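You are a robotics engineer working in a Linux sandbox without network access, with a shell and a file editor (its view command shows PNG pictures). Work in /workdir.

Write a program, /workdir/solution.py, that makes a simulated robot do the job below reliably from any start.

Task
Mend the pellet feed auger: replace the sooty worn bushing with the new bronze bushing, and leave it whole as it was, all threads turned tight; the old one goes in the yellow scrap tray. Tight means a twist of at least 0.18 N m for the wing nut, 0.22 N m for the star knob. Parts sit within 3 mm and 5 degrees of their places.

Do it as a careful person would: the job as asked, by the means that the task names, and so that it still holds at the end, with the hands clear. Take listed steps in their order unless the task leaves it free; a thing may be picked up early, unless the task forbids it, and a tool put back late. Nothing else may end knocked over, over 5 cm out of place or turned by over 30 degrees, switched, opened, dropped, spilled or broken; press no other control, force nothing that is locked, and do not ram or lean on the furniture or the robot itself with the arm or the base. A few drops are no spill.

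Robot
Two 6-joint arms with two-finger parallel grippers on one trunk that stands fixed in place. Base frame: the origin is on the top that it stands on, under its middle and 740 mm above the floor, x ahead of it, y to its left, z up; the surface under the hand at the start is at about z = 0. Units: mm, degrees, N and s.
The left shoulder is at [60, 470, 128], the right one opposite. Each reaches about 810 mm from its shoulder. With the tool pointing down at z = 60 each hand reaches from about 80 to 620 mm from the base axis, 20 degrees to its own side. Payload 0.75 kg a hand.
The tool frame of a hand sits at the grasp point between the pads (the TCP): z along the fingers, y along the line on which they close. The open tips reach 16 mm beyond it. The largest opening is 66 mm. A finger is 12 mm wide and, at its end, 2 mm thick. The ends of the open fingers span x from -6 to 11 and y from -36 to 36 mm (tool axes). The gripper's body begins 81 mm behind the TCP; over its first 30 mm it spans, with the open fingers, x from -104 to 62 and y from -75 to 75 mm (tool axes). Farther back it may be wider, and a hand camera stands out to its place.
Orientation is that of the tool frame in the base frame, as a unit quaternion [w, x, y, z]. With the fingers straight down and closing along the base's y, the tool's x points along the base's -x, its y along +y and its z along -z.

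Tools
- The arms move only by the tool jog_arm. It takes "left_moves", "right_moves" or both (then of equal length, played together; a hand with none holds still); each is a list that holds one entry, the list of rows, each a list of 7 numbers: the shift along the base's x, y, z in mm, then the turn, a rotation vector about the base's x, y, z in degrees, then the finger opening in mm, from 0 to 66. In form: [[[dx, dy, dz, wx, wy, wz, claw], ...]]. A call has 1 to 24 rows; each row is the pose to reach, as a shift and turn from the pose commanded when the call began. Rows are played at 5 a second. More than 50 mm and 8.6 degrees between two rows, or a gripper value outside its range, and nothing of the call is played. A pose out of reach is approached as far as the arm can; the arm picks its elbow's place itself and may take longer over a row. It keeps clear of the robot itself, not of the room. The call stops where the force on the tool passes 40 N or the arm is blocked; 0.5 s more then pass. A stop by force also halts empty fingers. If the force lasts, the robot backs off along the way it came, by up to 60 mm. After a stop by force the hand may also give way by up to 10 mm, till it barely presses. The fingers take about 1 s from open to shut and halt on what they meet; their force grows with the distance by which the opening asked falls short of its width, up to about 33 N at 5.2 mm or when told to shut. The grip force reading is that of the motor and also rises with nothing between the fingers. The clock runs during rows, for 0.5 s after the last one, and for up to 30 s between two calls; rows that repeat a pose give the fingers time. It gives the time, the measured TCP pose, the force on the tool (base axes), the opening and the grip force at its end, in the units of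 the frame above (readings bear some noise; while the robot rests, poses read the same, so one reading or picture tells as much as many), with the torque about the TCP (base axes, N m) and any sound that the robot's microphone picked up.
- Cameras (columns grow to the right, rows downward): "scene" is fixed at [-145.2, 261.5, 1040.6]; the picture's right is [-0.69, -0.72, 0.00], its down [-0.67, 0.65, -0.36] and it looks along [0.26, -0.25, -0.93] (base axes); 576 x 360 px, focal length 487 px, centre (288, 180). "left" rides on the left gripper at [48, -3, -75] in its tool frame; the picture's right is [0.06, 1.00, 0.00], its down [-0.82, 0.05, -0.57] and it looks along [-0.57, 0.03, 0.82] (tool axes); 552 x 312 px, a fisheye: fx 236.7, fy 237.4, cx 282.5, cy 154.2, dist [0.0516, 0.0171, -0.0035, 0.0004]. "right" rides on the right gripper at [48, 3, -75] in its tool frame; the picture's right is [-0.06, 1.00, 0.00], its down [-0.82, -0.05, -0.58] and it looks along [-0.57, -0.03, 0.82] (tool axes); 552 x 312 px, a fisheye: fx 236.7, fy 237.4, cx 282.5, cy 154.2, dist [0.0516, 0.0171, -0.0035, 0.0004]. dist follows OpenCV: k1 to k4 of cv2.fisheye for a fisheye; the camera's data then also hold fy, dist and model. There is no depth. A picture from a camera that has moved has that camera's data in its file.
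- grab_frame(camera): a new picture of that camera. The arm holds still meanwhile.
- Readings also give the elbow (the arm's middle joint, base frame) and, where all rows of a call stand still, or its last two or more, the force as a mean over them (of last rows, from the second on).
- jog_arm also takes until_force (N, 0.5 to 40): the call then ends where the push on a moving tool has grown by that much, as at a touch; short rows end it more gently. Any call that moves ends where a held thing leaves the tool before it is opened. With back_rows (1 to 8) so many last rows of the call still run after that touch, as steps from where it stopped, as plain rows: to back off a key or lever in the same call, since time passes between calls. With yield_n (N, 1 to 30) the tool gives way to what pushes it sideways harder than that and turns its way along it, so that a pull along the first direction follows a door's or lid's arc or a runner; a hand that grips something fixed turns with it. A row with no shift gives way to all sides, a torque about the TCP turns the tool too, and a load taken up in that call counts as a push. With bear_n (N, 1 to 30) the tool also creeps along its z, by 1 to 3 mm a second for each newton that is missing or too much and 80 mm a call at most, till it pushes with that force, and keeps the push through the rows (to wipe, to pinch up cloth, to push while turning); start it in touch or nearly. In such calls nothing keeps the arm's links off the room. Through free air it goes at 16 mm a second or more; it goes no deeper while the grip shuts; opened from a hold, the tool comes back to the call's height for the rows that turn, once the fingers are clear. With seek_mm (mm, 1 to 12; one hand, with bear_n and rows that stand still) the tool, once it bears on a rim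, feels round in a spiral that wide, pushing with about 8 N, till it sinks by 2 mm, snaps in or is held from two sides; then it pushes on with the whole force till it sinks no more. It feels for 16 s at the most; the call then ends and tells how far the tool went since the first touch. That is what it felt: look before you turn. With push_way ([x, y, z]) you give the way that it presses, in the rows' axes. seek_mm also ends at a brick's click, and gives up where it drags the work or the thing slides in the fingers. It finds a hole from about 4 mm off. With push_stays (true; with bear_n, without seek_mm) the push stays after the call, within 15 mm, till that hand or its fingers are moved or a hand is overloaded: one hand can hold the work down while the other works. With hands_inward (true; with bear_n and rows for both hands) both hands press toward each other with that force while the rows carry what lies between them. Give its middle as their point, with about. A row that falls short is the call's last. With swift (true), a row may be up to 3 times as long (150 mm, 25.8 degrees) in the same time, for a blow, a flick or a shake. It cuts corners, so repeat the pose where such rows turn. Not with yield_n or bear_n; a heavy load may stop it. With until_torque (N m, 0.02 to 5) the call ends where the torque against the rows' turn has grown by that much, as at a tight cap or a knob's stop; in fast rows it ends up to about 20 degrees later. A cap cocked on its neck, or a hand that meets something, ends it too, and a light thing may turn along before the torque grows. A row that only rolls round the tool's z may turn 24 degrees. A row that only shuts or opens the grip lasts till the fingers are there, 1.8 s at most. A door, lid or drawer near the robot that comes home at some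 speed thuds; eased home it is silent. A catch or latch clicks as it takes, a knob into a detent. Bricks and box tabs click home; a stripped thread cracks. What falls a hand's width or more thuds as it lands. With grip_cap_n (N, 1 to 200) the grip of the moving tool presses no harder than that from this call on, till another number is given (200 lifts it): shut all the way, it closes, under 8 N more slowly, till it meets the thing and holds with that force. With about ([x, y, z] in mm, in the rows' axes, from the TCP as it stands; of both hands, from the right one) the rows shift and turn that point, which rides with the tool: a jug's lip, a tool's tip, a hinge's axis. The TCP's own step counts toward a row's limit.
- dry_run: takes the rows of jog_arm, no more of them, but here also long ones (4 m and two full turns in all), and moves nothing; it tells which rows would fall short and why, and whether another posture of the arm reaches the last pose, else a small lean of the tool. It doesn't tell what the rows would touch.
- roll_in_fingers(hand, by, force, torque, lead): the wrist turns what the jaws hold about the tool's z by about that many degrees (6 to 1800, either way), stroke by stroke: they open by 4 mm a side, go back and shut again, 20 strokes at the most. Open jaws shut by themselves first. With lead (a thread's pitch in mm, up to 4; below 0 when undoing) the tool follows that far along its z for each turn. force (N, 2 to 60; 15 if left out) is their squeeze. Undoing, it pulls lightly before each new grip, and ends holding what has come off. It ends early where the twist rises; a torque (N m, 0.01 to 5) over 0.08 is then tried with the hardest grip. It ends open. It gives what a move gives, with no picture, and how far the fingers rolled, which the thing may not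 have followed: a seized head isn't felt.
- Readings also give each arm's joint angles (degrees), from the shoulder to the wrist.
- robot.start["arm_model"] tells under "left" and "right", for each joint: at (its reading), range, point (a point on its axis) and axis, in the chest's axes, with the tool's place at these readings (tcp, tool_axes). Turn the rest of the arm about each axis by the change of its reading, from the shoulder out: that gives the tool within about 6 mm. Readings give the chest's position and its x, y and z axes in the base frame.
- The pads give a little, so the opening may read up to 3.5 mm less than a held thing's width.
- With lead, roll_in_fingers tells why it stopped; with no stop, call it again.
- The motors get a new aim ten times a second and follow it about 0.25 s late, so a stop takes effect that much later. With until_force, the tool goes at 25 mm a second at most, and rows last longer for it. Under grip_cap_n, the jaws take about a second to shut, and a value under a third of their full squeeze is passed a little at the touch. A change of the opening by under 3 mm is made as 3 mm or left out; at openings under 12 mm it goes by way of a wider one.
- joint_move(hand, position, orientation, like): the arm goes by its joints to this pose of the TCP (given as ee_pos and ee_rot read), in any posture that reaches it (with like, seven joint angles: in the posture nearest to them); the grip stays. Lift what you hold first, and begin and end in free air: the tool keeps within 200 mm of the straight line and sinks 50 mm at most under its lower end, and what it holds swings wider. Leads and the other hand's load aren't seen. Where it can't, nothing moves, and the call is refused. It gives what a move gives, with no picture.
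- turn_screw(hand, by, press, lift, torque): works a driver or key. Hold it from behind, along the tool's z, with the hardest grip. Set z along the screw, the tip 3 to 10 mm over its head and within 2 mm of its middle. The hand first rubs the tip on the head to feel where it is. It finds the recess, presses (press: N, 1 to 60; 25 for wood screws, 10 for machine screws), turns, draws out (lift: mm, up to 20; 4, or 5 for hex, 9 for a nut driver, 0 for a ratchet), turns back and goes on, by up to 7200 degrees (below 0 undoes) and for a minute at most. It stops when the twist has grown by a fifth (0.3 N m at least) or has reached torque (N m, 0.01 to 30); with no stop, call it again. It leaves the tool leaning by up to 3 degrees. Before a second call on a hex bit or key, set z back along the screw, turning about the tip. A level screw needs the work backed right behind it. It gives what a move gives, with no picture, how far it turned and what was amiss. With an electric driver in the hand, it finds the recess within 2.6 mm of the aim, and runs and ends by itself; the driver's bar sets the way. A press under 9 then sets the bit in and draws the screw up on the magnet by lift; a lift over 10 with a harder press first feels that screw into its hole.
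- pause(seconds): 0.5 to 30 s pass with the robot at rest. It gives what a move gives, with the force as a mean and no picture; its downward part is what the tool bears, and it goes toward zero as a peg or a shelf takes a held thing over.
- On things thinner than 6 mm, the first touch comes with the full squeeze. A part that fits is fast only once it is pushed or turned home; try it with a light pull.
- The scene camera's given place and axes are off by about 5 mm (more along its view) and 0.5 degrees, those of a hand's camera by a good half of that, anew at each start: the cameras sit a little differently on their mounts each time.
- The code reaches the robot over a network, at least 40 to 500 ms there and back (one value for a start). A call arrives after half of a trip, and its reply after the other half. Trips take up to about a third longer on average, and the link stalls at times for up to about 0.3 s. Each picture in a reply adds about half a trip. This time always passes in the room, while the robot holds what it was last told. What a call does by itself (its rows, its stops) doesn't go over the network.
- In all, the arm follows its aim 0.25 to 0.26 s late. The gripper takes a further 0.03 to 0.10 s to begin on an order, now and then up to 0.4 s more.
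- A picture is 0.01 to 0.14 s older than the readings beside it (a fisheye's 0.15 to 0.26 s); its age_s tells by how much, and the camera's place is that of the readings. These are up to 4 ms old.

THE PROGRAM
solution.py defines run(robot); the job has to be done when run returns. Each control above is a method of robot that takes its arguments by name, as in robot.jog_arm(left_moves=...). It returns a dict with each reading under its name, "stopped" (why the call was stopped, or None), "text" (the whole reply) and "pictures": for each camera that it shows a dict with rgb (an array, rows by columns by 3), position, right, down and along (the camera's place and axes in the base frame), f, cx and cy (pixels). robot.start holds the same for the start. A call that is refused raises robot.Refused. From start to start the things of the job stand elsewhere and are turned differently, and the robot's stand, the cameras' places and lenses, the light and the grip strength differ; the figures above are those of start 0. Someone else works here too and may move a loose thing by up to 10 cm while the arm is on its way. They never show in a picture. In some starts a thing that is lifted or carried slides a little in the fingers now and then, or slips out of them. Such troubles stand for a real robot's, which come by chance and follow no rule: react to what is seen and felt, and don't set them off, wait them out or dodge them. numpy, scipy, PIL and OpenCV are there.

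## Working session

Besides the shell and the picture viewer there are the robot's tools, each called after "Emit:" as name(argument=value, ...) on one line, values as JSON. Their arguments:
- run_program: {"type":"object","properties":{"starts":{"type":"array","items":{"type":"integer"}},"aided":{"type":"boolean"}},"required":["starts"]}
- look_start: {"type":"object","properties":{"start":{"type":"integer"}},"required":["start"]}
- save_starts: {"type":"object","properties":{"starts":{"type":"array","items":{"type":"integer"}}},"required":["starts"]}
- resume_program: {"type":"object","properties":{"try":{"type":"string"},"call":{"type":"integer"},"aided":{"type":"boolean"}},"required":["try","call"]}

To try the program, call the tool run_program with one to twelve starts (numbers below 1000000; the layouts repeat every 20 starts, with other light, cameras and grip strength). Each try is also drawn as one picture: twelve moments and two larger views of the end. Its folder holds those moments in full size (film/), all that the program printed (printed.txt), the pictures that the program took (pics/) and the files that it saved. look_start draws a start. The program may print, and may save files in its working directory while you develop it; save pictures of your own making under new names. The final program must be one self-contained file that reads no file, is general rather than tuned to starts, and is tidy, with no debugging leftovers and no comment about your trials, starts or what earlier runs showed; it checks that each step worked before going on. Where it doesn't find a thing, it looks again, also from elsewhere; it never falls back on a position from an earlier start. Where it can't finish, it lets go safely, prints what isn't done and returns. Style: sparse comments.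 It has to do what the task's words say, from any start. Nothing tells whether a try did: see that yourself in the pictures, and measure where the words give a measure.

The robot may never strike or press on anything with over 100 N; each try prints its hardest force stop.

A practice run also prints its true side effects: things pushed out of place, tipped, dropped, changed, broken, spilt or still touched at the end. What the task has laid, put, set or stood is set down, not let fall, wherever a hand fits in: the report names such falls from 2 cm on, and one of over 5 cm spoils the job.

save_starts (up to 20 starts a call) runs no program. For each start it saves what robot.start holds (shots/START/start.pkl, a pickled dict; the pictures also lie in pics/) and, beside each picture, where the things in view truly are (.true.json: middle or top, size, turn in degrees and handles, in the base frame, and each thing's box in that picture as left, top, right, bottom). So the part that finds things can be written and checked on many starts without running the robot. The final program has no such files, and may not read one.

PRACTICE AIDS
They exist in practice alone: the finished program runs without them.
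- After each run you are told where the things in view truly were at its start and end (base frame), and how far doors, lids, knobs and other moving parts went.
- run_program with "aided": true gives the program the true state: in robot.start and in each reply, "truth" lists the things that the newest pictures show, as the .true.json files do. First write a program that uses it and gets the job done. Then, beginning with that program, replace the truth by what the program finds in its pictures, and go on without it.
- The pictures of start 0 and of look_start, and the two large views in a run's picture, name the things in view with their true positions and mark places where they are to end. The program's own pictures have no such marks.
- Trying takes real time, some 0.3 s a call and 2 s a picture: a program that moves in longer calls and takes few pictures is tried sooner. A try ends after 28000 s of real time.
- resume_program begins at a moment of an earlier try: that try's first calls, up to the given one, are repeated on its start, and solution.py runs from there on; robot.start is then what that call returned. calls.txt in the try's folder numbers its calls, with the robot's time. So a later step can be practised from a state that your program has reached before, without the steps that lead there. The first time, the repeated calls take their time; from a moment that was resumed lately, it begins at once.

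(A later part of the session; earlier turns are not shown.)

```bash
cd /workdir && cat src/65_bench.py
```

```text
class Bench:
    """What is known of the things on the table, and the moving about and looking that keeps it true."""

    HOVER = 35.0
    ON_TABLE = 2, 2, 1.5, 0.01, 0.01, 6  # how far a fit may move a loose part

    def __init__(self, robot):
        self.robot, self.cal, self.table = robot, Calibration(), Table()
        self.arms = [Arm(robot, name, self.cal) for name in ("left", "right")]
        shaft = (SHAFT_TOP, 3.0), (SHAFT_THREAD, 2.4)
        self.old = Part("worn bushing", BUSHING, (0, 0, 82), shaft)
        self.new = Part("new bushing", BUSHING, (0, 0, 82), (*shaft, (SHOULDER, 0.5), (94, 0.5)), "bronze", pinned=False)
        self.plate = Part("retainer plate", PLATE, (0, 0, 106), (*shaft, (SHOULDER, 0.8), (STUD_TOP, 0.9), (STUD_THREAD, 1.0)), "red")
        self.nuts = [Part(f"{which} wing nut", NUT, (STUD * i, 0, STUD_THREAD), [(STUD_TOP, 0.7)])
                     for which, i in (("first", 1), ("second", -1))]
        self.gear = Part("drive gear", GEAR, (0, 0, SHOULDER), [(SHAFT_TOP, 0.9), (SHAFT_THREAD, 0.4)])
        self.knob = Part("star knob", KNOB, (0, 0, SHAFT_THREAD), [(SHAFT_TOP, 0.7)])
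        self.parts = [self.old, self.new, self.plate, *self.nuts, self.gear, self.knob]
        self.tray, self.scene_shift = None, np.zeros(3)

    @property
    def arm(self):
        """The arm that works on the auger."""
        return self.arms[0]

    def where(self, part):
        return self.cal.auger() @ part.pose if part.pinned else part.pose

    def holder(self, part):
        return next((arm for arm in self.arms if arm.load is part), None)

    def lying(self, without=None):
        """The parts that are in no hand and whose place is known."""
        return [p for p in self.parts if p is not without and p.pose is not None]

    def things(self, without=None):
        """Points on the auger, the tray and the parts."""
        points = [carry(self.cal.auger(), HOUSING_POINTS), *(carry(self.where(p), p.kind.points) for p in self.lying(without))]
        return np.vstack(points + ([] if self.tray is None else [carry(self.tray, TRAY_POINTS)]))

    def planner(self, arm, without=None):
        return Planner(arm, np.vstack([self.things(without), self.table.obstacles]))

    def hiders(self, arm, without=None):
        """What may hide edges, as (solids, pose)."""
        solids = [(p.kind.bulk, self.where(p)) for p in self.lying(without)]
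        return solids + ([(arm.load.kind.bulk, arm.tool @ arm.grasp)] if arm.load else [])

    def check_load(self, arm):
        if arm.has_lost():
            part, arm.load = arm.load, None
            part.lose(arm.tool @ arm.grasp, slipped=True)
            raise Trouble(f"the {part.name} slipped out of the fingers")

    def go(self, arm, goal, claw=66.0):
        """Takes the hand through free air to a true pose, or to joint angles; a hand that holds something stays shut."""
        claw = None if arm.load else claw
        q = goal if np.ndim(goal) == 1 else arm.reach(goal, spare=0.4)
        for _ in range(0 if q is None else 2):
            if arm.adrift:
                arm.resync()
            for leg in self.planner(arm).route(q, max(arm.opening, claw or 0)):
                reply = arm.travel(leg, claw)
                self.check_load(arm)
                if reply["stopped"]:
                    break
            if np.abs(arm.q - q).max() < 2.5:
                return
            arm.adrift = True
        arm.shunned.append(goal if q is None else arm.tool_at(q))
        raise Trouble("the arm finds no way to a pose")

    def home(self, arm):
        if np.abs(arm.q - Arm.HOME).max() > 3:
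            self.go(arm, Arm.HOME)

    def use(self, arm):
        """Clears the other arm away, and calibrates this one before its first work."""
        self.home(self.arms[arm is self.arm])
        if not arm.calibrated and not self.calibrate(arm):
            raise Trouble(f"the {arm.name} hand cannot make out the auger")

    def glance(self, arm, target, distance, floor, turn=0.0, slant=15.0):
        """Takes the hand, no lower than floor, to where its camera looks down on the target; tells whether it can."""
        hands, costs = [], []
        for lean in (20, 5, 35, -10, -25, -40):
            for aside in (0, 25, -25, 55, -55, 90, -90):
                hand = hand_pose((0, 0, 0), heading(target - arm.shoulder) + arm.side * (turn + aside), lean)
                hand[:3, 3] = target - carry(hand, arm.lens[:3, 3] + rot(-Y * 18) @ Z * distance)
                hands.append(raised(hand, max(0, floor - hand[2, 3])))
                costs.append(abs(lean - slant) / 25 + abs(aside) / 60)
        found = self.planner(arm).cheapest(np.array(hands), costs, (66.0, 0, False))
        if found:
            self.go(arm, hands[found[0][1]])
        return bool(found)

    def see_auger(self, arm, wide=False):
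        view, to_auger = arm.look(), inv(self.cal.auger())
        plated = self.plate.pinned and self.plate.pose[2, 3] < self.plate.seat[2, 3] + 3
        shape = HOUSING + [SEATED_PLATE] * int(plated)
        others = [(solids, to_auger @ T) for solids, T in self.hiders(arm, self.plate if plated else None)]
        if wide and arm.opening > 60:
            arm.fit_fingers(view)
        view.fits = arm.fit_auger(view, shape, others, wide)
        return view

    def calibrate(self, arm):
        """Looks at the auger from several sides; tells whether it is there."""
        good = 0
        for n, turn in enumerate((60, 0, -60, 120, 20, -100, 80)):
            if self.glance(arm, self.cal.auger()[:3, 3] + Z * 100, *((215, 225) if good else (275, 290)), turn):
                good += self.see_auger(arm, wide=True).fits
            if good >= 4 or (n >= 2 and not good):
                break
        arm.calibrated = good >= 2
        return arm.calibrated

    def scene(self):
        for arm in self.arms:
            self.home(arm)
        view = View(self.robot.grab_frame(camera="scene")["pictures"]["scene"])
        view.pose = pose(p=self.scene_shift) @ view.read
        return view

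    def overview(self, arm):
        """Pictures of the table from high above."""
        self.home(self.arms[arm is self.arm])
        return [self.see_auger(arm) if arm.calibrated else arm.look()
                for x, y in ((230, -140), (180, 60), (330, 60), (180, 300), (330, 420))
                if self.glance(arm, np.array([x, y * arm.side, 0.0]), 420, 305)]

    def sweeps(self, near, views=None):
        """Ever wider looks for something, each a list of views."""
        if views:
            yield views
        arm = next((arm for arm in self.arms if arm.load), self.arm)
        if near is not None:
            self.use(arm)
            for turn in (0, 80):
                yield [arm.look()] if self.glance(arm, near * (1, 1, 0), 330, 200, turn) else []
        yield [self.scene(), *self.overview(arm)]
        self.use(self.arms[arm is self.arm])
        yield self.overview(self.arms[arm is self.arm])

    def find_auger(self, views):
        """Tries the likeliest places of the auger until a hand's camera bears one out."""
        found = [(score, T, view) for view in views for score, T in self.table.spot(view, *AUGER_MARK) if score > 0.2]
        for _, T, view in sorted(found, key=lambda place: -place[0])[:3]:
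            self.cal.suppose(T)
            self.table.assume_full(T[:3, 3])
            self.arms.sort(key=lambda arm: norm(arm.shoulder - T[:3, 3]))
            self.home(self.arms[1])
            if self.calibrate(self.arm):
                self.scene_shift += (self.cal.auger()[:3, 3] - T[:3, 3]) * (view.k is None)
                return True
        self.table = Table()
        return False

    def find_tray(self, views=None):
        for views in self.sweeps(None if views else self.tray[:3, 3], views):
            found = [(score + 0.1 * (view.k is not None), T) for view in views
                     for score, T in self.table.spot(view, *TRAY_MARK) if score > 0.25]
            if found:
                self.tray = max(found, key=lambda place: place[0])[1]
                return
        raise Trouble("the yellow tray is not to be found")

    def see_tray(self, arm):
        """Corrects the tray's place from just above it, or seeks it if it has gone."""
        view = arm.look()
        T, share = fit_part(view, TRAY, slide_into_place([view], TRAY, self.tray, square(16, 1))[0], np.diag(np.square([6, 6, 2, 0.3, 0.3, 4])),
                            (9, 7, 5, 4, 3, 2, 2), self.hiders(arm), step=3)
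        if share < 0.55:
            self.find_tray()
            raise Trouble("the tray is not where it was")
        self.tray = upright(T[:3, 3] * (1, 1, 0), yaw_of(T))

    def survey(self):
        scene = self.scene()
        if not (self.arm.calibrated or self.find_auger([scene, View(self.robot.start["pictures"]["scene"])])
                or any(self.find_auger(self.overview(arm)) for arm in list(self.arms))):
            raise Trouble("the auger is not to be found")
        scene.pose = pose(p=self.scene_shift) @ scene.read
        views = [scene, *self.overview(self.arm)]
        self.find_tray(views)
        self.table.chart(views, self.cal.auger()[:3, 3], self.things())
        if not self.search(self.new, views):
            raise Trouble("the new bushing is not to be found")
        self.table.chart(views, self.cal.auger()[:3, 3], self.things())

    def match(self, view, shape, guesses, spread, camera=None, others=()):
        """Fits the edges from each guess; gives the best pose and its share of edges met."""
        fits = [fit_part(view, shape, guess, np.diag(np.square(spread)), (7, 5, 4, 3, 2, 2), others, camera) for guess in guesses]
        return max(fits, key=lambda fit: fit[1])

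    def see_part(self, arm, part, guesses=None):
        """Corrects the part's pose from a close look; tells whether it is there."""
        view, shape = self.see_auger(arm) if part.pinned else arm.look(), part.kind.shape(part.tilt())
        turns = {NUT: range(-75, 91, 15), KNOB: range(-24, 25, 12), GEAR: (-5, 0, 5)}.get(part.kind, (0,))
        guesses = [rolled(T, turn) for T in guesses or [self.where(part)] for turn in (turns if part.tilt() < 30 else (0,))]
        if not part.pinned:
            guesses = [raised(T, max(0, -part.kind.floor(T))) for T in guesses]
            guesses += [slide_into_place([view], shape, T, square(13, 1))[0] for T in guesses]
        T, share = self.match(view, shape, guesses, [0.7, 0.7, 2, 0.3, 0.3, 6] if part.pinned else self.ON_TABLE,
                              others=[(HOUSING, self.cal.auger()), *self.hiders(arm, part)])
        if share < 0.55:
            return False
        local = inv(self.cal.auger()) @ T
        part.pose = upright((*part.seat[:2, 3], local[2, 3]), yaw_of(local)) if part.pinned else T
        return True

    def see_load(self, arm, view=None):
        """Finds how the part sits in the fingers, also where it has slid or swung in them."""
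        view, part = view or arm.look(), arm.load
        self.check_load(arm)
        shape, spread = part.kind.shape(part.tilt()), [1.5, 0.3, 1.5, 0.7, 0.8, 5 if part.kind is NUT else 2]
        guesses, pads = [rolled(arm.grasp, turn) for turn in ((0, -12, 12, -24, 24) if shape is NUT.edges else (0,))], pose(p=Z * PADS)
        T, share = self.match(view, shape, guesses, spread, arm.mount())
        for tips, gain in (((0,), 0.08), ((-8, 8, -16, 16), 0.2)):
            if share < 0.7:
                shifted = [pads @ pose(rot(Y * tip), (x, 0, z)) @ inv(pads) @ guess
                           for guess in guesses for x in (-4, 0, 4) for z in (0, 4) for tip in tips]
                other = self.match(view, shape, shifted, spread, arm.mount())
                T, share = other if other[1] > share + gain else (T, share)
        if share > 0.55:
            arm.grasp = T
        return view

    def blobs(self, part, views, obstacles):
        """Where, within the hands' reach, the views show something that may be the part; the likeliest first."""
        def likelihood(score, p):
            near = self.cal.auger()[:3, 3] if part.last_seen is None else part.last_seen
            in_vain = sum(norm(p - place) < 25 for place in part.sought)
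            return score * 0.3 ** in_vain * (0.3 + self.table.bareness(p)) / (1 + (norm((p - near)[:2]) / 200) ** 2)

        points, high = np.vstack([self.things(part), obstacles]), part.kind.high
        found = self.table.blobs(views, points, part.colour, high[:2] if part.kind is PLATE else high[[0, 0]])
        found.sort(key=lambda blob: -likelihood(blob[0], blob[1][:3, 3]))
        vacant = self.vacant(part)
        return [T for _, T in found if T[0, 3] > 10 and vacant(T[:3, 3]) and min(norm(T[:3, 3] - arm.shoulder) for arm in self.arms) < 640]

    def vacant(self, part, level=0.0):
        """A function that tells whether the other things leave a place on this level to the part."""
        points = np.vstack([self.things(part), FIXTURES])
        tree = KDTree(points[np.abs(points[:, 2] - level - 25) < 20, :2])
        return lambda p: tree.query(p[..., :2])[0] > 6.5

    def recognise(self, part, views, T, leaning=False):
        """The pose around T at which the views show the part best, and how well they do; it may also lean on something."""
        kind, shifts, others = part.kind, square(36, 1.5), [(HOUSING, self.cal.auger()), *self.hiders(self.arm, part)]
        shifts, best = shifts[self.vacant(part, T[2, 3])(T[:2, 3] + shifts)], (None, 0.0)
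        rests = kind.rests + [(tilt, spin) for tilt in (33, 55) for spin in range(0, kind.period, 45) if leaning]

        def fitted(view, guess, spread, reaches):
            return fit_part(view, kind.sides, guess, np.diag(np.square(spread)), reaches, others)[0]

        for tilt, alike in itertools.groupby(rests if len(shifts) else (), key=lambda rest: rest[0]):
            yaws = range(0, 360, 15) if tilt % 180 else range(0, kind.period, 5 if kind is GEAR else 15)
            found = [slide_into_place(views, kind.sides, rolled(T, yaw) @ kind.laid(*rest), shifts) for rest in alike for yaw in yaws]
            for guess, _ in sorted(found, key=lambda place: -place[1])[:3]:
                for spread, doubt in [(self.ON_TABLE, 0.05 * ((tilt, 0) not in kind.rests and tilt < 60)), ((1, 1, 1, 5, 5, 5), 0.05)][:1 + leaning]:
                    for view in views * 2:
                        guess = fitted(view, guess, spread, (5, 3, 2))
                    score = np.mean([likeness(view, kind.sides, fitted(view, guess, [0.3] * 3 + [1] * 3, (2, 2)), others) for view in views])
                    doubt += 0.04 * max(0, abs(kind.floor(guess) - T[2, 3]) - 3)
                    best = max(best, (guess, score - doubt), key=lambda fit: fit[1])
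        # On bare table little else can look like it.
        return best[0], best[1] * (1 + 0.35 * self.table.bareness(T[:3, 3]))

    def inspect(self, part, blob):
        """Looks closely at something on the table, from above and aslant; tells whether the looks show the part."""
        def look(T, *way):
            return [arm.look()] if any(self.glance(arm, T[:3, 3] + Z * 10, distance, 80, *way) for distance in (150, 210)) else []

        for arm in sorted(self.arms, key=lambda arm: norm(blob[:3, 3] - arm.shoulder) > 560):
            if arm.load or norm(blob[:3, 3] - arm.shoulder) > 760:
                continue
            self.use(arm)
            views = look(blob)
            if views:
                T, score = self.recognise(part, views, blob)
                if score > 0.3:
                    blob = upright(part.kind.middle(T) * (1, 1, 0))
                    T, score = self.recognise(part, views + look(blob, 70, -10), blob, leaning=True)
                part.pose = T if score > part.kind.alike else None
                return part.pose is not None
        return False

    def on_pin(self, part):
        """Looks from two sides whether a part that is lost is on its pin."""
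        kind = part.kind
        heights = (0, kind.travel) if kind.pitch else (0, *(gate - part.seat[2, 3] for gate, _ in part.gates[1:]))
        for turn in (45, -35):
            if self.glance(self.arm, carry(self.cal.auger() @ part.seat, Z * 20), 160, SHAFT_TOP + 55, turn):
                part.pinned, part.pose = True, part.seat
                if self.see_part(self.arm, part, [raised(self.where(part), height) for height in heights]):
                    if kind.pitch:
                        part.put_on(kind.travel if part.height() > kind.travel - 3.5 else part.height(), yaw_of(part.pose))
                    return True
                part.pinned, part.pose = False, None
        return False

    def on_auger(self, part):
        """Looks whether a part that has slipped lies or leans on top of the auger."""
        for x in sorted((-50, 0, 50), key=lambda x: abs(x - part.seat[0, 3])):
            tile = self.cal.auger() @ upright((x, 0, STUD_THREAD if self.plate.pinned else 94))
            views = [self.see_auger(self.arm) for turn in (-50, 30, 110) if self.glance(self.arm, tile[:3, 3], 170, SHAFT_TOP + 55, turn)]
            T, score = self.recognise(part, views, tile, leaning=True) if len(views) > 1 else (None, 0)
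            if score > part.kind.alike:
                part.pose = T
                return True
        return False

    def on_table(self, part, views):
        for views in filter(None, self.sweeps(part.last_seen, views)):
            wide = len(views) > 1 or part.last_seen is None
            # Close to an obstacle the part may have been charted as a piece of it.
            for obstacles, count in ((self.table.obstacles, 3), (FIXTURES, 2))[:1 + wide]:
                blobs = [T for T in self.blobs(part, views, obstacles) if wide or norm((T[:3, 3] - part.last_seen)[:2]) < 200]
                for blob in blobs[:count]:
                    part.sought.append(blob[:3, 3])
                    if self.inspect(part, blob):
                        part.sought.pop()
                        return True
        return False

    def search(self, part, views=None):
        """Looks for a part whose place is not known; tells whether it is known now."""
        if part.pose is not None or self.holder(part):
            return True
        if part.aloft:
            self.use(self.arm)
        return part.aloft and (self.on_pin(part) or self.on_auger(part)) or self.on_table(part, views)
```

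```bash
cd /workdir && cat src/40_robot.py src/80_run.py
```

```text
class Trouble(Exception):
    pass


class Calibration:
    """Kalman filter for the auger's place and, per arm, joint offsets, camera mount, base and local error."""

    ARM = np.r_[0.6, 0.6, 0.6, 2.5, 2.5, 2.5, [3.0] * 3, [0.35] * 3, [1.5] * 3, [0.4] * 3, [0.1] * 3] ** 2
    FIRST = {"left": 3, "right": 3 + len(ARM)}

    def __init__(self):
        self.suppose(np.eye(4))

    def auger(self, x=None):
        x = self.x if x is None else x
        return upright((x[0], x[1], 0), x[2])

    def suppose(self, T):
        """Starts anew from a rough place of the auger."""
        self.x = np.r_[T[:2, 3], yaw_of(T), np.zeros(2 * len(self.ARM))]
        self.P = np.diag(np.r_[np.square([22, 22, 5]), self.ARM, self.ARM])

    def age(self, hand, distance):
        """The local error fades as the hand moves on."""
        i = np.arange(15, 21) + self.FIRST[hand]
        keep = np.exp(-distance / 150)
        self.x[i] *= keep
        self.P[i] *= keep
        self.P[:, i] *= keep
        self.P[i, i] += (1.05 - keep ** 2) * self.ARM[15:]

    def observe(self, predict, fit):
        """predict(x) gives a camera pose; fit(pose, covariance) gives its correction and covariance, or None."""
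        T = predict(self.x)
        H = np.array([gap(predict(self.x + 0.01 * unit), T) * 100 for unit in np.eye(len(self.x))]).T
        S = H @ self.P @ H.T + np.diag([0.1] * 3 + [0.03] * 3) ** 2
        found = fit(T, S)
        if found is None:
            return False
        d, spread = found
        K = self.P @ H.T @ np.linalg.inv(S)
        step = K @ d
        self.x = self.x + step
        self.x = self.x + K @ (H @ step - gap(predict(self.x), T))
        self.P = self.P - K @ (S - spread) @ K.T
        return True


class Arm:
    """One arm, moved in true poses: the readings corrected by the calibration."""

    # Short of the robot's own body, of a wall behind the shoulder, of the stretched elbow and of the wrist's flip.
    LIMITS = np.array([(-76, 76), (-18, 68), (27, 170), (-120, 120), (9, 123.5), (-171, 171)])
    HOME = np.array([0.0, -12, 80, 0, 112, 0])
    EASE = np.array([1.5, 5, 22, 10, 10, 10])
    FRICTION = np.array([0.15, 0.25, 0.55, 0.22, 0.28, 0.25])

    def __init__(self, robot, name, calibration):
        self.robot, self.name, self.cal = robot, name, calibration
        start = robot.start
        self.chain = Chain(start["arm_model"][name], np.array(start["chest position"]))
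        self.shoulder = self.chain.points[1]
        self.side = np.sign(self.shoulder[1])
        self.take(start)
        self.lens = inv(self.chain.forward(self.q)) @ View(start["pictures"][name]).read
        self.claw = 66.0
        self.learned = np.zeros((2, 6))
        self.lag = self.band(self.q).mean(0)
        self.adrift, self.calibrated = True, False
        self.load, self.grasp, self.width, self.shunned = None, None, 0.0, []
        self.last_look = self.tool

    def take(self, reply):
        w, x, y, z = reply[self.name + "_ee_rot"]
        read = pose(Rotation.from_quat([x, y, z, w]).as_matrix(), reply[self.name + "_ee_pos"])
        coarse = np.array(reply[self.name + "_joint angles"])[self.chain.live]
        fine = self.chain.solve(read, coarse)
        self.q = coarse if fine is None else fine
        self.opening = reply[self.name + "_opening"]
        self.twist = -np.dot(reply[self.name + "_torque"], read[:3, 2])
        return reply

    def errors(self, x=None):
        first = self.cal.FIRST[self.name]
        return (self.cal.x if x is None else x)[first:first + 21]

    def tool_at(self, q, x=None):
        e = self.errors(x)
        return nudge(self.chain.forward(q + e[:6]), e[15:] + np.r_[e[12:15], 0, 0, 0])

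    def mount(self, x=None):
        return nudge(self.lens, self.errors(x)[6:12])

    @property
    def tool(self):
        return self.tool_at(self.q)

    def as_read(self, goal):
        e = self.errors()
        return nudge(goal, -e[15:] - np.r_[e[12:15], 0, 0, 0])

    def joints(self, goal, q):
        """The joint readings near q that put the true tool at the goal, or None."""
        q = self.chain.solve(self.as_read(goal), q + self.errors()[:6])
        return None if q is None else q - self.errors()[:6]

    def postures(self, goals):
        return self.chain.inverse(self.as_read(goals)) - self.errors()[:6]

    def reach(self, goal, spare=0.0):
        """The joint readings for the goal, or None if they are beyond the limits."""
        q = self.postures(goal[None])[0]
        return q if self.strain(q) <= 1 + spare else None

    def strain(self, q):
        """0 well within the joints' limits, 1 at the nearest one."""
        return np.maximum(0, (1 - np.minimum(q - self.LIMITS[:, 0], self.LIMITS[:, 1] - q) / self.EASE).max(-1))

    def band(self, q):
        """Command less reading of each joint as it turns down and as it turns up: its sag, less and plus its friction."""
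        T, axes, points = self.chain.links(q)
        masses, load = np.array([points[2], points[4], T[:3, 3]]), np.zeros(6)
        for i in (1, 2):
            load[i] = axes[i] @ np.cross((0.6, 0.6, 0.4) @ (masses - points[i]), Z) / 500
        friction = self.FRICTION + (0, 0.5 * abs(load[1]), 0, 0, 0, 0)
        return 0.92 * load + np.array([-friction, friction]) + self.learned

    def send(self, rows, claw=None, **options):
        """Plays rows and keeps track of how far the command leads the joints."""
        claws = np.broadcast_to(self.claw if claw is None else claw, len(rows))
        poses = [np.eye(4), *(nudge(np.eye(4), row) for row in rows)]
        if any(norm(d[:3]) > 49 or norm(d[3:]) > 8.4 for d in map(gap, poses[1:], poses)):
            options["swift"] = True
        moves = [[float(v) for v in (*row, c)] for row, c in zip(rows, claws)]
        aim = nudge(self.chain.forward(self.q + self.lag), rows[-1])
        reply = self.take(self.robot.jog_arm(**{self.name + "_moves": [moves]}, **options))
        self.claw = float(claws[-1])
        if "left the tool" in reply["text"]:
            self.width = np.inf
        q = self.chain.solve(aim, self.q)
        if q is None or reply["stopped"] or "out of reach" in reply["text"]:
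            self.lag, self.adrift = self.band(self.q).mean(0), True
        else:
            self.lag = q - self.q
        return reply

    def resync(self):
        """In free air: orders the pose that the arm is in, so that the command is known again."""
        aim = self.q + self.band(self.q).mean(0)
        T = self.chain.forward(aim)
        x, y, z, w = Rotation.from_matrix(T[:3, :3]).as_quat().tolist()
        try:
            self.take(self.robot.joint_move(hand=self.name, position=T[:3, 3].tolist(), orientation=[w, x, y, z]))
        except self.robot.Refused:
            return
        self.lag, self.adrift = aim - self.q, False

    def rest(self, seconds=0.5):
        before = self.q
        self.take(self.robot.pause(seconds=seconds))
        self.lag = self.lag + before - self.q

    def play(self, targets, claw=None, eager=1.0, learn=0.0, **options):
        """Plays joint targets, each joint led by its friction in the way that it goes. In free air it can learn that lead."""
        start, q, rows = self.chain.forward(self.q + self.lag), self.q, []
        low, high = self.band(q)
        way = np.clip(2 * (self.lag - low) / np.maximum(high - low, 0.1) - 1, -1, 1)
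        for new in targets:
            way = np.clip(way + (new - q) * 14, -1, 1)
            q = new
            low, high = self.band(q)
            rows.append(gap(self.chain.forward(q + (low + high + (high - low) * way * eager) / 2), start))
        reply = self.send(rows, claw, **options)
        if learn and not self.adrift:
            shares = np.clip([0.5 - way, 0.5 + way], 0, 1)
            self.learned = np.clip(self.learned + learn * shares * np.clip(q - self.q, -0.5, 0.5), -0.7, 0.7)
        return reply

    def follow(self, goals, claw=None, **options):
        targets = [self.q]
        for goal in goals:
            targets.append(self.joints(goal, targets[-1]))
            if targets[-1] is None:
                raise Trouble("a pose is out of reach")
        return self.play(targets[1:], claw, **options)

    def move(self, goal, speed=15.0, claw=None, **options):
        """Goes straight to the goal, by so many mm a row."""
        here = self.tool
        d = gap(goal, here)
        n = int(np.clip(np.ceil(max(norm(d[:3]) / speed, norm(d[3:]) / 7)), 1, 24))
        return self.follow([nudge(here, d * (i + 1) / n) for i in range(n)], claw, **options)

    def travel(self, way, claw=None):
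        """Goes through these joint poses, with a soft start and end."""
        way = np.vstack([self.q, way])
        shifts = np.linalg.norm(np.diff([self.tool_at(q)[:3, 3] for q in way], axis=0), axis=1)
        turns = np.abs(np.diff(way, axis=0))
        rows = np.r_[0, np.cumsum(np.c_[shifts / 30, turns / (6, 6, 6, 6, 6, 13), turns.sum(1) / 17].max(1) + 1e-6)]
        t = np.linspace(0, 1, int(np.ceil(rows[-1])) + 1)[1:]
        t = (t - 0.4 * np.sin(2 * np.pi * t) / (2 * np.pi)) * rows[-1]
        targets = np.transpose([np.interp(t, rows, joint) for joint in way.T])
        for first in range(0, len(targets), 24):
            reply = self.play(targets[first:first + 24], claw, learn=0.25)
            if reply["stopped"]:
                break
        return reply

    def settle(self, goal, side=0.7, height=1.5, tries=3):
        for _ in range(tries):
            e = gap(goal, self.tool)
            if norm(e[:2]) < side and abs(e[2]) < height and norm(e[3:]) < 1:
                return
            self.move(goal, 8, learn=0.6)

    def arrive(self, goal, side=0.8, height=1.0):
        """As settle, for a pose that nothing should keep the hand from."""
        self.settle(goal, side, height, 4)
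        e = gap(goal, self.tool)
        if norm(e[:2]) > 3.5 or abs(e[2]) > 4.5:
            self.adrift = True
            raise Trouble("the fingers are held up")

    def approach(self, goal):
        self.move(goal, 10, learn=0.6)
        self.arrive(goal)

    def grip(self, claw):
        return self.send([np.zeros(6)], claw)

    def take_up(self, part, grasp):
        self.load, self.grasp, self.width = part, grasp, self.opening
        part.lifted_at, part.pose, part.pinned = part.tilt(), None, False

    def has_lost(self):
        """Whether the load has gone; the fingers may have shut on a pin instead."""
        return self.load is not None and self.opening < max(2, self.width - 12)

    def release(self):
        """Stops pushing, then opens the fingers a little."""
        self.play([self.q, self.q], (self.claw, np.clip(self.opening + 14, 26, 66)), eager=0)

    def look(self):
        self.rest()
        view = View(self.robot.grab_frame(camera=self.name)["pictures"][self.name])
        q = self.chain.solve(view.read @ inv(self.lens), self.q)
        view.q, view.opening = self.q if q is None else q, self.opening
        moved = gap(self.tool, self.last_look)
        self.cal.age(self.name, norm(moved[:3]) + norm(moved[3:]))
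        self.last_look = self.tool
        self.place(view)
        return view

    def camera(self, view, x=None):
        return self.tool_at(view.q, x) @ self.mount(x)

    def place(self, view):
        view.pose = self.camera(view)
        view.tool = self.tool_at(view.q)
        view.mask_fingers(self.mount(), view.opening)

    def fit_fingers(self, view):
        """Finds the camera's true place on the hand from the outline of the open fingers."""
        points, along = [], []
        for side in (-1, 1):
            for a, b, t in FINGER_EDGES:
                a, b = ((np.array(v) + Y * view.opening / 2) * (1, side, 1) for v in (a, b))
                points.append(a + t[:, None] * (b - a))
                along.append(np.tile(-side * (b - a) / norm(b - a), (len(t), 1)))
        edges = np.vstack(points), np.vstack(along)

        def fit(T, S):
            normal = view.project_edges(*edges, T)[1]
            shifts = np.mgrid[-11:12, -11:12, -11:12].reshape(3, -1).T * np.sqrt(np.diag(S)[:3]) / 3
            uv = view.pixels(edges[0] - shifts[:, None], T)
            finger, beside = (view.sample(uv + k * normal)[..., 0] for k in (-2, 2))
            shift = shifts[np.clip(beside - finger, 0, 35).sum(1).argmax()]
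            d, spread, share, _ = fit_edges(view, lambda _: edges, lambda d: nudge(T, d), S, (5, 5, 4, 3, 2, 2), 0.6,
                                            rising=True, start=np.r_[shift, 0, 0, 0])
            return (d, spread + np.diag([0.15] * 3 + [0.0] * 3) ** 2) if share > 0.7 else None

        ok = self.cal.observe(self.mount, fit)
        self.place(view)
        return ok

    def fit_auger(self, view, shape, others=(), wide=False):
        """Corrects the calibration by the auger's edges; others are (solids, pose in the auger's frame)."""
        def edges(camera):
            return seen_edges(view, shape, camera, others, 2.5)

        def aimed(camera):
            for reach in (36, 6):
                P, along = edges(camera)
                camera = camera @ view.best_turn(P, along, camera, reach) if len(P) > 60 else camera
            return camera

        def fit(T, S):
            best, scatter = None, CHANCE.multivariate_normal(np.zeros(6), S, 15 * wide)
            reaches = (9, 7, 7, 5, 5, 4, 3, 3, 2, 2, 2) if wide else (4, 3, 3, 2, 2)
            for start in (np.zeros(6), *scatter):
                start = gap(aimed(nudge(T, start)), T) if wide else start
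                d, spread, share, count = fit_edges(view, edges, lambda d: nudge(T, d), S, reaches, start=start)
                if share > view.share and count > 60:
                    best, view.share = (d, spread), share
                if view.share > 0.85:
                    break
            return best if view.share > (0.65 if wide else 0.55) else None

        view.share = 0
        ok = self.cal.observe(lambda x: inv(self.cal.auger(x)) @ self.camera(view, x), fit)
        self.place(view)
        return ok


def run(robot):
    job = Job(robot)
    steps = job.steps()
    for i, (_, step, arguments) in enumerate(steps):
        trouble = job.attempt(step, arguments)
        if trouble:
            job.attempt(job.back_off, tries=2)
            job.attempt(job.withdraw, tries=3)
            print(f"Giving up, as {trouble}. Not done:", "; ".join(what for what, _, _ in steps[i:]) + ".")
            return
    print("The auger is mended and the worn bushing is in the tray.")
```

```bash
cd /workdir && cat src/30_model.py dev.py
```

```text
def cloud(solids):
    return np.vstack([s.points() for s in solids])


class Kind:
    """How a part looks and is held: pinch is the pads' height over its foot, period the turn between like grips.

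    For a part that has tipped over, fallen gives the pinch and width, sides the edges, rests the tilts and spins.
    It counts as found where its likeness is above alike."""

    def __init__(self, edges, bulk, pinch, width, period, pitch=0.0, travel=0.0, fallen=None, sides=None, rests=(), alike=0.46):
        self.edges, self.bulk, self.points, self.alike = edges, bulk, cloud(bulk), alike
        self.low, self.high = self.points.min(0), self.points.max(0)
        self.pinch, self.width, self.period, self.pitch, self.travel = pinch, width, period, pitch, travel
        self.fallen, self.sides, self.rests = fallen or (pinch, width), sides or edges, [(0, 0), *rests]

    def shape(self, tilt):
        return self.sides if tilt > 30 else self.edges

    def grip(self, T):
        """The pinch, the width and the opening to come with, for the part at T."""
        pinch, width = self.fallen if tilt_of(T) > 30 else (self.pinch, self.width)
        return pinch, width, min(66.0, width + 20)

    def laid(self, tilt, spin=0.0):
        """Its pose on the table when tilted so far, with its pinch over the origin."""
        T = pose(rot(Y * tilt) @ rot(Z * spin))
        body = cloud([s for s in self.bulk if s.radius] or self.bulk)
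        return nudge(T, np.r_[-self.grip(T)[0] * T[0, 2], 0, -carry(T, body)[:, 2].min(), 0, 0, 0])

    def middle(self, T):
        return carry(T, Z * self.high[2] / 2)

    def floor(self, T):
        return carry(T, self.points)[:, 2].min()

    def holds(self, T, step, lean, along, cant, skew):
        """Poses of a hand, in the frame of the part at T, that leans so far ahead, cants sideways and is skew to it."""
        pinch, tilt, turns = self.grip(T)[0], tilt_of(T), np.arange(0, 360, step)
        if tilt < 30:
            lift = (abs(lean) / 15 if self.pitch else max(-lean, 0) / 11) + abs(cant) / 3
            point = pose(rot(X * cant), (along, 0, pinch + lift))
            hands = [T @ point @ hand_pose((0, 0, 0), turn + skew, lean) for turn in turns]
        else:
            point, lowest = carry(T, Z * pinch), max(self.floor(T), 0) + 5 + abs(lean) / 12
            point[2] = point[2] if point[2] > lowest + 3 else lowest
            yaws = yaw_of(T) + turns if tilt > 150 else heading(T[:3, 2]) + np.array([0, 180])
            hands = [hand_pose(point, yaw, lean) for yaw in yaws]
        return inv(T) @ np.array(hands) @ pose(p=-Z * PADS)

    def rough_holds(self, T):
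        """For each heading: an opening, poses of a hand that gets the part at T between its fingers at all, and their costs."""
        points, long = carry(T, self.points), self.high[0] > 33
        for turn in range(0, 360, 15):
            yaw = heading(T[:3, 0] if long or tilt_of(T) % 170 < 10 else T[:3, 2]) + turn
            width, hands, costs = np.ptp(points @ rot(Z * yaw)[:, 1]), [], []
            opening = min(66.0, round(width) + 18)
            for lean, cant, along in itertools.product(range(-48, 49, 12), range(-24, 25, 8), (0, 28, -28, 55, -55) if long else (0,)):
                hand = hand_pose(self.middle(T) + along * T[:3, 0], yaw, lean) @ pose(rot(X * cant)) @ pose(p=-Z * PADS)
                hand = raised(hand, max(points[:, 2].min(), 0) + 1.5 - carry(hand, fingertips(opening))[:, 2].min())
                if carry(hand, Z * 16)[2] + width / 2 * abs(hand[2, 1]) < points[:, 2].max() - 3:
                    hands.append(hand)
                    costs.append(abs(lean) / 20 + abs(cant) / 8 + abs(along) / 20 + width / 25 + 1.5 * (turn % 90 > 0))
            if hands and (width < 60 or long and width < 80):
                yield opening, np.array(hands), np.array(costs)


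def fingertips(opening):
    return [(x, y * opening / 2, 16) for x in (-2, 7.7) for y in (-1, 1)]


PADS = 12.0  # how far beyond the TCP the pads pinch
# The auger's frame: origin on the table under the shaft, x along the plate. Its chute may be on either side.
STUD = 55.0
STUD_THREAD, STUD_TOP, SHOULDER, SHAFT_THREAD, SHAFT_TOP = 116.0, 128.0, 136.0, 150.0, 164.0
HOUSING = [block(-85.4, 85.4, -60.3, 60.3, 0, 4), Solid(4, 80, radius=30.5, rims=()), block(-70, 70, -36, 36, 80, 94),
           block(-23.1, 23.1, -74.5, 74.5, 20, 61.3, plain=True), ring(10.4, 93, 94),
           *(ring(4.7, 4, 9.5, (70.2 * i, 45.2 * j)) for i in (-1, 1) for j in (-1, 1)),
           *(ring(6.85, 94, 106, (STUD * i, 0)) for i in (-1, 1)),
           *(Solid(106, STUD_TOP, (STUD * i, 0), 3, plain=True) for i in (-1, 1)),
           Solid(94, SHOULDER, radius=6, plain=True), Solid(SHOULDER, SHAFT_TOP, radius=4, plain=True)]
HOUSING_POINTS = cloud(HOUSING)
SEATED_PLATE = block(-70, 70, -20, 20, 106, 116)
TRAY = [ring(None, 0, 25, outline=rounded(64.5, 49.5, 8))]
TRAY_POINTS = cloud([block(-65, 65, -50, -45, 0, 25), block(-65, 65, 45, 50, 0, 25),
                     block(-65, -60, -50, 50, 0, 25), block(60, 65, -50, 50, 0, 25)])
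TRAY_FLOOR = 4.0
MIDDLE = np.array([230.0, 0, 0])  # of the stretch that both hands reach
# The robot's post and its two bases, the walls at the table's right end and far side, and the clutter in its far left corner.
FIXTURES = np.vstack([cloud([Solid(0, 30, radius=45), Solid(0, 150, radius=25)]),
                      *(Solid(0, z, (60, y), r).points(10) for y in (-470, 470) for z, r in ((30, 100), (170, 50))),
                      list(itertools.product(range(0, 620, 20), [-605], range(15, 500, 30))),
                      list(itertools.product([612], range(-600, 700, 20), range(15, 500, 30))),
                      list(itertools.product(range(440, 620, 20), (595, 640, 690), range(15, 200, 30)))])
# How each is spotted from afar: a colour, the level and half sizes of its patch, and the shape.
AUGER_MARK = "red", 113, (70, 20), HOUSING + [SEATED_PLATE]
TRAY_MARK = "yellow", 15, (65, 50), TRAY

ARC = np.radians(np.linspace(20, 170, 12))
WING = np.array([(7, 3.3), (14, 6.5), (17, 12.5), (16.5, 17.5), (14, 19.7), (9.5, 19.7), (7.3, 17.5), (6.7, 11)])
BUSHING = Kind([Solid(12, 24, radius=17, bore=6.4), Solid(0, 12, radius=10, bore=6.4, rims=(0,))],
               [Solid(12, 24, radius=17), Solid(0, 12, radius=10)], 19, 32, 15,
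               fallen=(18, 32), rests=((60, 0), (90, 0), (180, 0)), alike=0.6)
PLATE = Kind([block(-70, 70, -20, 20, 0, 10), ring(6.8, 0, 10), *(ring(3.45, 0, 10, (STUD * i, 0)) for i in (-1, 1))],
             [block(-70, 70, -20, 20, 0, 10)], 6.5, 39.5, 180, alike=0.6)
NUT = Kind([ring(7.04, 0, 11, bore=3.1),
            *(Wire(np.c_[i * (12 + 5.1 * np.cos(ARC)), 0 * ARC + 1.76 * j, 13.6 + 6.2 * np.sin(ARC)]) for i in (-1, 1) for j in (-1, 1))],
           [Solid(0, 11, radius=7), block(-17, 17, -2, 2, 4, 20)], 7.5, 12.5, 180, pitch=1.0, travel=6.3,
           fallen=(13.6, 32), rests=((90, 72), (90, 90), (90, 108), (117, 90)),
           sides=[Solid(0, 11, radius=7, bore=3.1), *(Fin(WING * (i, 1), 1.76) for i in (-1, 1))])
GEAR = Kind([ring(24, 0, 14, outline=lobed(24, 28, 3.6, 2), bore=4.3)], [Solid(0, 14, radius=28)], 7.5, 53.2, 15,
            fallen=(7, 53.2), sides=[Solid(0, 14, radius=24, outline=lobed(24, 28, 3.6, 2), bore=4.3)], rests=((90, 0),))
KNOB = Kind([ring(14, 15, 28.5, outline=lobed(6, 16.85, 3.05, 10)), Solid(0, 15, radius=8, plain=True)],
            [Solid(16, 28.5, radius=16.5), Solid(0, 16, radius=8.5)], 20.5, 30, 60, pitch=1.25, travel=8.0,
            fallen=(21.7, 31), rests=((68, 30), (90, 30), (180, 0)),
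            sides=[Solid(16.2, 28.5, radius=15, outline=lobed(6, 16.5, 3.6, 10)), Solid(0, 16.2, radius=8.6, bore=4, rims=(0,))])


class Part:
    """One part. Its pose is in the auger's frame while it is on its pin, else in the base frame, or None if not known.

    Its gates are the heights at which it may catch on its way down the pin, each with the play that it has there."""

    def __init__(self, name, kind, seat, gates, colour=None, pinned=True):
        self.name, self.kind, self.seat, self.gates, self.colour = name, kind, upright(seat), gates, colour
        self.top = gates[0][0]
        self.pinned, self.pose, self.last_seen, self.sought = pinned, self.seat if pinned else None, None, []
        self.lifted_at, self.threaded, self.aloft, self.not_behind = 0.0, False, False, []

    def height(self):
        """How far above its seat it is on its pin."""
        return self.pose[2, 3] - self.seat[2, 3]

    def put_on(self, height, yaw):
        self.pinned, self.pose = True, upright(self.seat[:3, 3] + Z * np.clip(height, 0, self.kind.travel), yaw)

    def tilt(self):
        """How it lies, or lay before it was lifted."""
        return self.lifted_at if self.pose is None else tilt_of(self.pose)

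    def lose(self, T, slipped=False):
        self.pinned, self.threaded, self.pose, self.last_seen = False, False, None, T[:3, 3]
        self.aloft, self.not_behind = slipped or T[2, 3] > 60, []


# ---- dev helpers
import pickle, time, os, io, traceback
np.set_printoptions(precision=1, suppress=True, linewidth=200)
_print = print
def print(*a, **k):
    if not str(a[0]).startswith('Mishap'): _print(*a, **k)
class Spy:
    def __init__(s, robot, n=0): s._r = robot; s.start = robot.start; s.Refused = robot.Refused; s.n = n; s.truth = {}; s.fresh = []; s.clock=robot.start['clock']; s.note(robot.start); s.last=robot.start
    def note(s, r):
        for t in r.get('truth') or []:
            s.truth[t['name'] + ('' if 'nut' not in t['name'] else str([u for u in r['truth'] if 'nut' in u['name']].index(t)))] = t
        if r.get('truth') is not None: s.fresh = r['truth']
    def __getattr__(s, k):
        f = getattr(s._r, k)
        def g(**a):
            r = f(**a); s.n += 1; s.note(r); s.clock = r.get('clock', s.clock)
            if 'left_force' in r: s.last = r
            ex = [x for x in r['text'].split('\n') if not x.strip().startswith(('left_', 'right_', 'chest', 'clock', 'left joints', 'right joints', 'taken', 'stops so far', 'hardest press', 'hardest press of'))]
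            if k != 'dry_run' and (ex or r['stopped']): say('!', k, str(ex or r['stopped'])[:170].replace('the commanded pose is now the measured one', ''))
            return r
        return g
LOG, MOVES, D = [], [], {}
TRACE = open('trace.txt', 'w')
def say(*a, loud=False):
    r = D['robot']; line = '%d %.0fs ' % (r.n, r.clock) + ' '.join(('%.2f' % x if isinstance(x, float) else str(x)) for x in a)
    print(line, file=TRACE, flush=True)
    if loud: print(line)
def ps(T): return '%s y%.0f t%.0f' % (T[:3, 3], yaw_of(T), min(tilt_of(T), 180 - tilt_of(T)))
def true_of(part):
    key = part.name.split()[-1]; 
    return [(t['centre'], t['yaw'], t['tilt']) for t in getattr(D['robot'], 'fresh', []) if key in t['name'] and 'centre' in t]
def hook(cls, name, after, before=None):
    f = getattr(cls, name)
    def g(self, *a, **k):
        pre = before(self, *a, **k) if before else None
        r = f(self, *a, **k); after(self, r, pre, *a, **k); return r
    setattr(cls, name, g)
def logscene(job, v, pre):
    v.idx = len(LOG); LOG.append(dict(tag='scene', rgb=v.rgb, f=v.f, c=v.c, k=v.k, pose=v.pose, tool=None, truth=getattr(job.robot, 'fresh', None)))
hook(Job, 'scene', logscene)
hook(Job, 'find_auger', lambda s, r, pre, views: say('auger', r, s.cal.x[:3], s.arm.errors()[:6], s.scene_shift))
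def logpic(arm, v, pre):
    v.entry = dict(tag='%d' % arm.robot.n, rgb=v.rgb, f=v.f, c=v.c, k=v.k, pose=v.pose, tool=v.tool, op=arm.opening, truth=getattr(arm.robot, 'fresh', None), auger=arm.cal.auger(), load=arm.load and arm.load.name, grasp=arm.grasp, arm=arm.name)
    v.idx = len(LOG); LOG.append(v.entry)
hook(Arm, 'look', logpic)
def repose(arm, r, pre, v):
    if hasattr(v, 'entry'): v.entry.update(pose=v.pose, tool=v.tool, auger=arm.cal.auger())
hook(Arm, 'place', repose)
hook(Arm, 'fit_auger', lambda s, r, pre, v, *a, **k: say('  pic', v.idx, 'auger', r, float(v.share), 'corr', gap(v.tool, pre), 'at', ps(v.tool)), lambda s, v, *a, **k: v.tool)
hook(Arm, 'fit_fingers', lambda s, r, pre, v: r or say('  pic', v.idx, 'FINGERS FAILED'))
def played(s, r, pre, targets, *a, **k):
    MOVES.append((s.name, pre, targets[-1], s.q, s.lag, s.learned, k.get("learn"), s.load and s.load.name))
    say('    mv', ps(s.tool), 'err', gap(s.tool, s.tool_at(targets[-1])), 'op', s.opening, 'F', np.array(r[s.name + '_force']), 'tw', float(s.twist))
hook(Arm, 'play', played, lambda s, *a, **k: s.q)
def owner(s, shape): return [p for p in s.parts if shape in (p.kind.edges, p.kind.sides)][0]
hook(Job, 'match', lambda s, r, pre, v, shape, guess, *a, **k: say('  pic', v.idx, 'held' if len(a) > 1 else 'part', owner(s, shape).name.split()[-1], ps(r[0]), 'T%.0f' % tilt_of(r[0]), 'moved', gap(r[0], guess[len(guess) // 2 * (len(a) < 2)]), 'n', len(guess), 'share', float(r[1]), true_of(owner(s, shape))))
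hook(Job, 'blobs', lambda s, r, pre, part, views, o: say('  blobs', part.name, [v.idx for v in views], *[T[:2, 3] for T in r[:5]]))
hook(Job, 'find_tray', lambda s, r, pre, *a: say('  tray', ps(s.tray)))
hook(Job, 'see_tray', lambda s, r, pre, *a: say('  tray seen', ps(s.tray)))
hook(Job, 'close_on', lambda s, r, pre, arm, part: say('  shut', part.name, arm.opening))
hook(Arm, 'send', lambda s, r, pre, rows, *a, **k: len(rows) == 1 and abs(rows[0][5]) > 3 and say('    twist', float(s.twist), float(s.lag[5])))
hook(Pin, 'note', lambda s, r, pre, o, play, passed: say('  gate', 'passed' if passed else 'MISS', o, play, 'next', s.likeliest()))
_send, _lift = Arm.send, Job.lift
def lift(job, arm, part, grasp):
    D['lifts'] = D.get('lifts', -1) + 1
    if D['lifts'] in D['plan']:
        D['armed'] = D['plan'][D['lifts']]
    _lift(job, arm, part, grasp)
def send(arm, rows, claw=None, **o):
    if not arm.load: D['armed'] = None
    if D.get('armed') is not None and arm.load and claw is None and len(rows) >= 4:
        if D['armed'] >= len(rows): D['armed'] -= len(rows)
        else:
            k = min(D['armed'], len(rows) - 1); D['armed'] = None; name = arm.load.name
            at = nudge(arm.tool, rows[k]) @ arm.grasp
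            _send(arm, rows[:k + 2], ([0] * k + [min(66, arm.opening + 12)] * 2)[:len(rows)], **o)
            r = arm.grip(0); arm.rest(2.0); D['dropped'] = name
            say('DROP', name, at[:3, 3].round(), loud=True)
            return r
    return _send(arm, rows, claw, **o)
Arm.send, Job.lift = send, lift
def landed(s, r, pre, part, *a):
    if D.get('dropped') == part.name and part.pose is not None:
        D['dropped'] = None; say('FOUND', 'pin' if part.pinned else '', s.where(part)[:3, 3].round(), 'T%.0f' % tilt_of(part.pose), loud=True)
hook(Job, 'search', landed)
hook(Job, 'uncover', lambda s, r, pre, part: say('UNCOVERED', r, loud=True), lambda s, part: say('UNCOVER', part.name, loud=True))
hook(Job, 'rescue', lambda *a: None, lambda s, part: say('RESCUE', part.name, loud=True))
hook(Job, 'recognise', lambda s, r, pre, part, views, T, leaning=False: say('  recog', part.name, [v.idx for v in views], 'at', T[:3, 3].round(), 'score', float(r[1]), r[0] is not None and (part.kind.middle(r[0]).round(), round(tilt_of(r[0]))), 'bare %.1f' % s.table.bareness(T[:3, 3]), 'cpu %.0f' % (time.process_time() - pre), true_of(part)), lambda *a, **k: time.process_time())
class Pk(pickle.Pickler):
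    def persistent_id(s, o):
        if o is D['robot']: return 'ROBOT'
        if isinstance(o, (type, Kind)):
            for k, v in globals().items():
                if v is o: return k
class Unpk(pickle.Unpickler):
    def persistent_load(s, k): return D['robot'] if k == 'ROBOT' else globals()[k]
CFG = {}
exec(open('/workdir/cfg.py').read())
def run(robot):
    first = 0; rng = np.random.default_rng(int(abs(robot.start['left_ee_pos'][0] * 1000 + robot.start['right_force'][0] * 10)))
    D['plan'] = CFG.get('plan') or {int(i): int(rng.choice([3, 4, rng.integers(5, 35), rng.integers(5, 35)])) for i in rng.choice(CFG.get('among', 12), CFG.get('drops', 0), replace=False)}
    if CFG.get('resume'):
        path, first, *name = CFG['resume']; D['robot'] = Spy(robot)
        job, n = Unpk(open('/workdir/runs/%s/%s.pkl' % (path, name[0] if name else 'ck_%d' % first), 'rb')).load(); D['robot'].n = n
        job.table.obstacles = np.vstack([job.table.obstacles, FIXTURES])
        for p in job.parts: p.not_behind = getattr(p, 'not_behind', [])
        for a in job.arms:
            q = a.q; a.take(robot.start) if a.name + '_ee_pos' in robot.start else None; a.lag = a.lag + q - a.q
    else:
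        D['robot'] = Spy(robot); job = Job(D['robot'])
    t0 = time.time()
    try:
        for i, (what, step, arguments) in enumerate(job.steps()):
            if i < first: continue
            if i > CFG.get('last', 99): break
            Pk(open('ck_%d.pkl' % i, 'wb')).dump((job, D['robot'].n)); say('STEP', i, what, loud=CFG.get('loud', False))
            def traced(*a):
                try: step(*a)
                except (Trouble, robot.Refused) as e:
                    key = (D['robot'].n, str(e)); say('MISHAP', i, e, loud=key != D.get('said')); D['said'] = key
                    Pk(open('mis_%d.pkl' % D['robot'].n, 'wb')).dump((job, D['robot'].n)); raise
            if job.attempt(traced, arguments, CFG.get('tries', 8)): raise Trouble('gave up')
        say('DONE', loud=True)
    except Exception as e:
        say('FAILED', i, what, repr(e), loud=True); traceback.print_exc(file=TRACE)
        if not isinstance(e, Trouble): print(traceback.format_exc()[-700:])
    finally:
        try:
            v = View(D['robot'].grab_frame(camera='scene')['pictures']['scene']); LOG.append(dict(tag='end', rgb=v.rgb, f=v.f, c=v.c, k=v.k, pose=v.pose, tool=None, truth=getattr(D['robot'], 'fresh', None)))
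        except Exception: pass
        pickle.dump(LOG, open('log.pkl', 'wb')); pickle.dump(MOVES, open('moves.pkl', 'wb')); print('real %.0f s, cpu %.0f s' % (time.time() - t0, time.process_time())); TRACE.flush()
```

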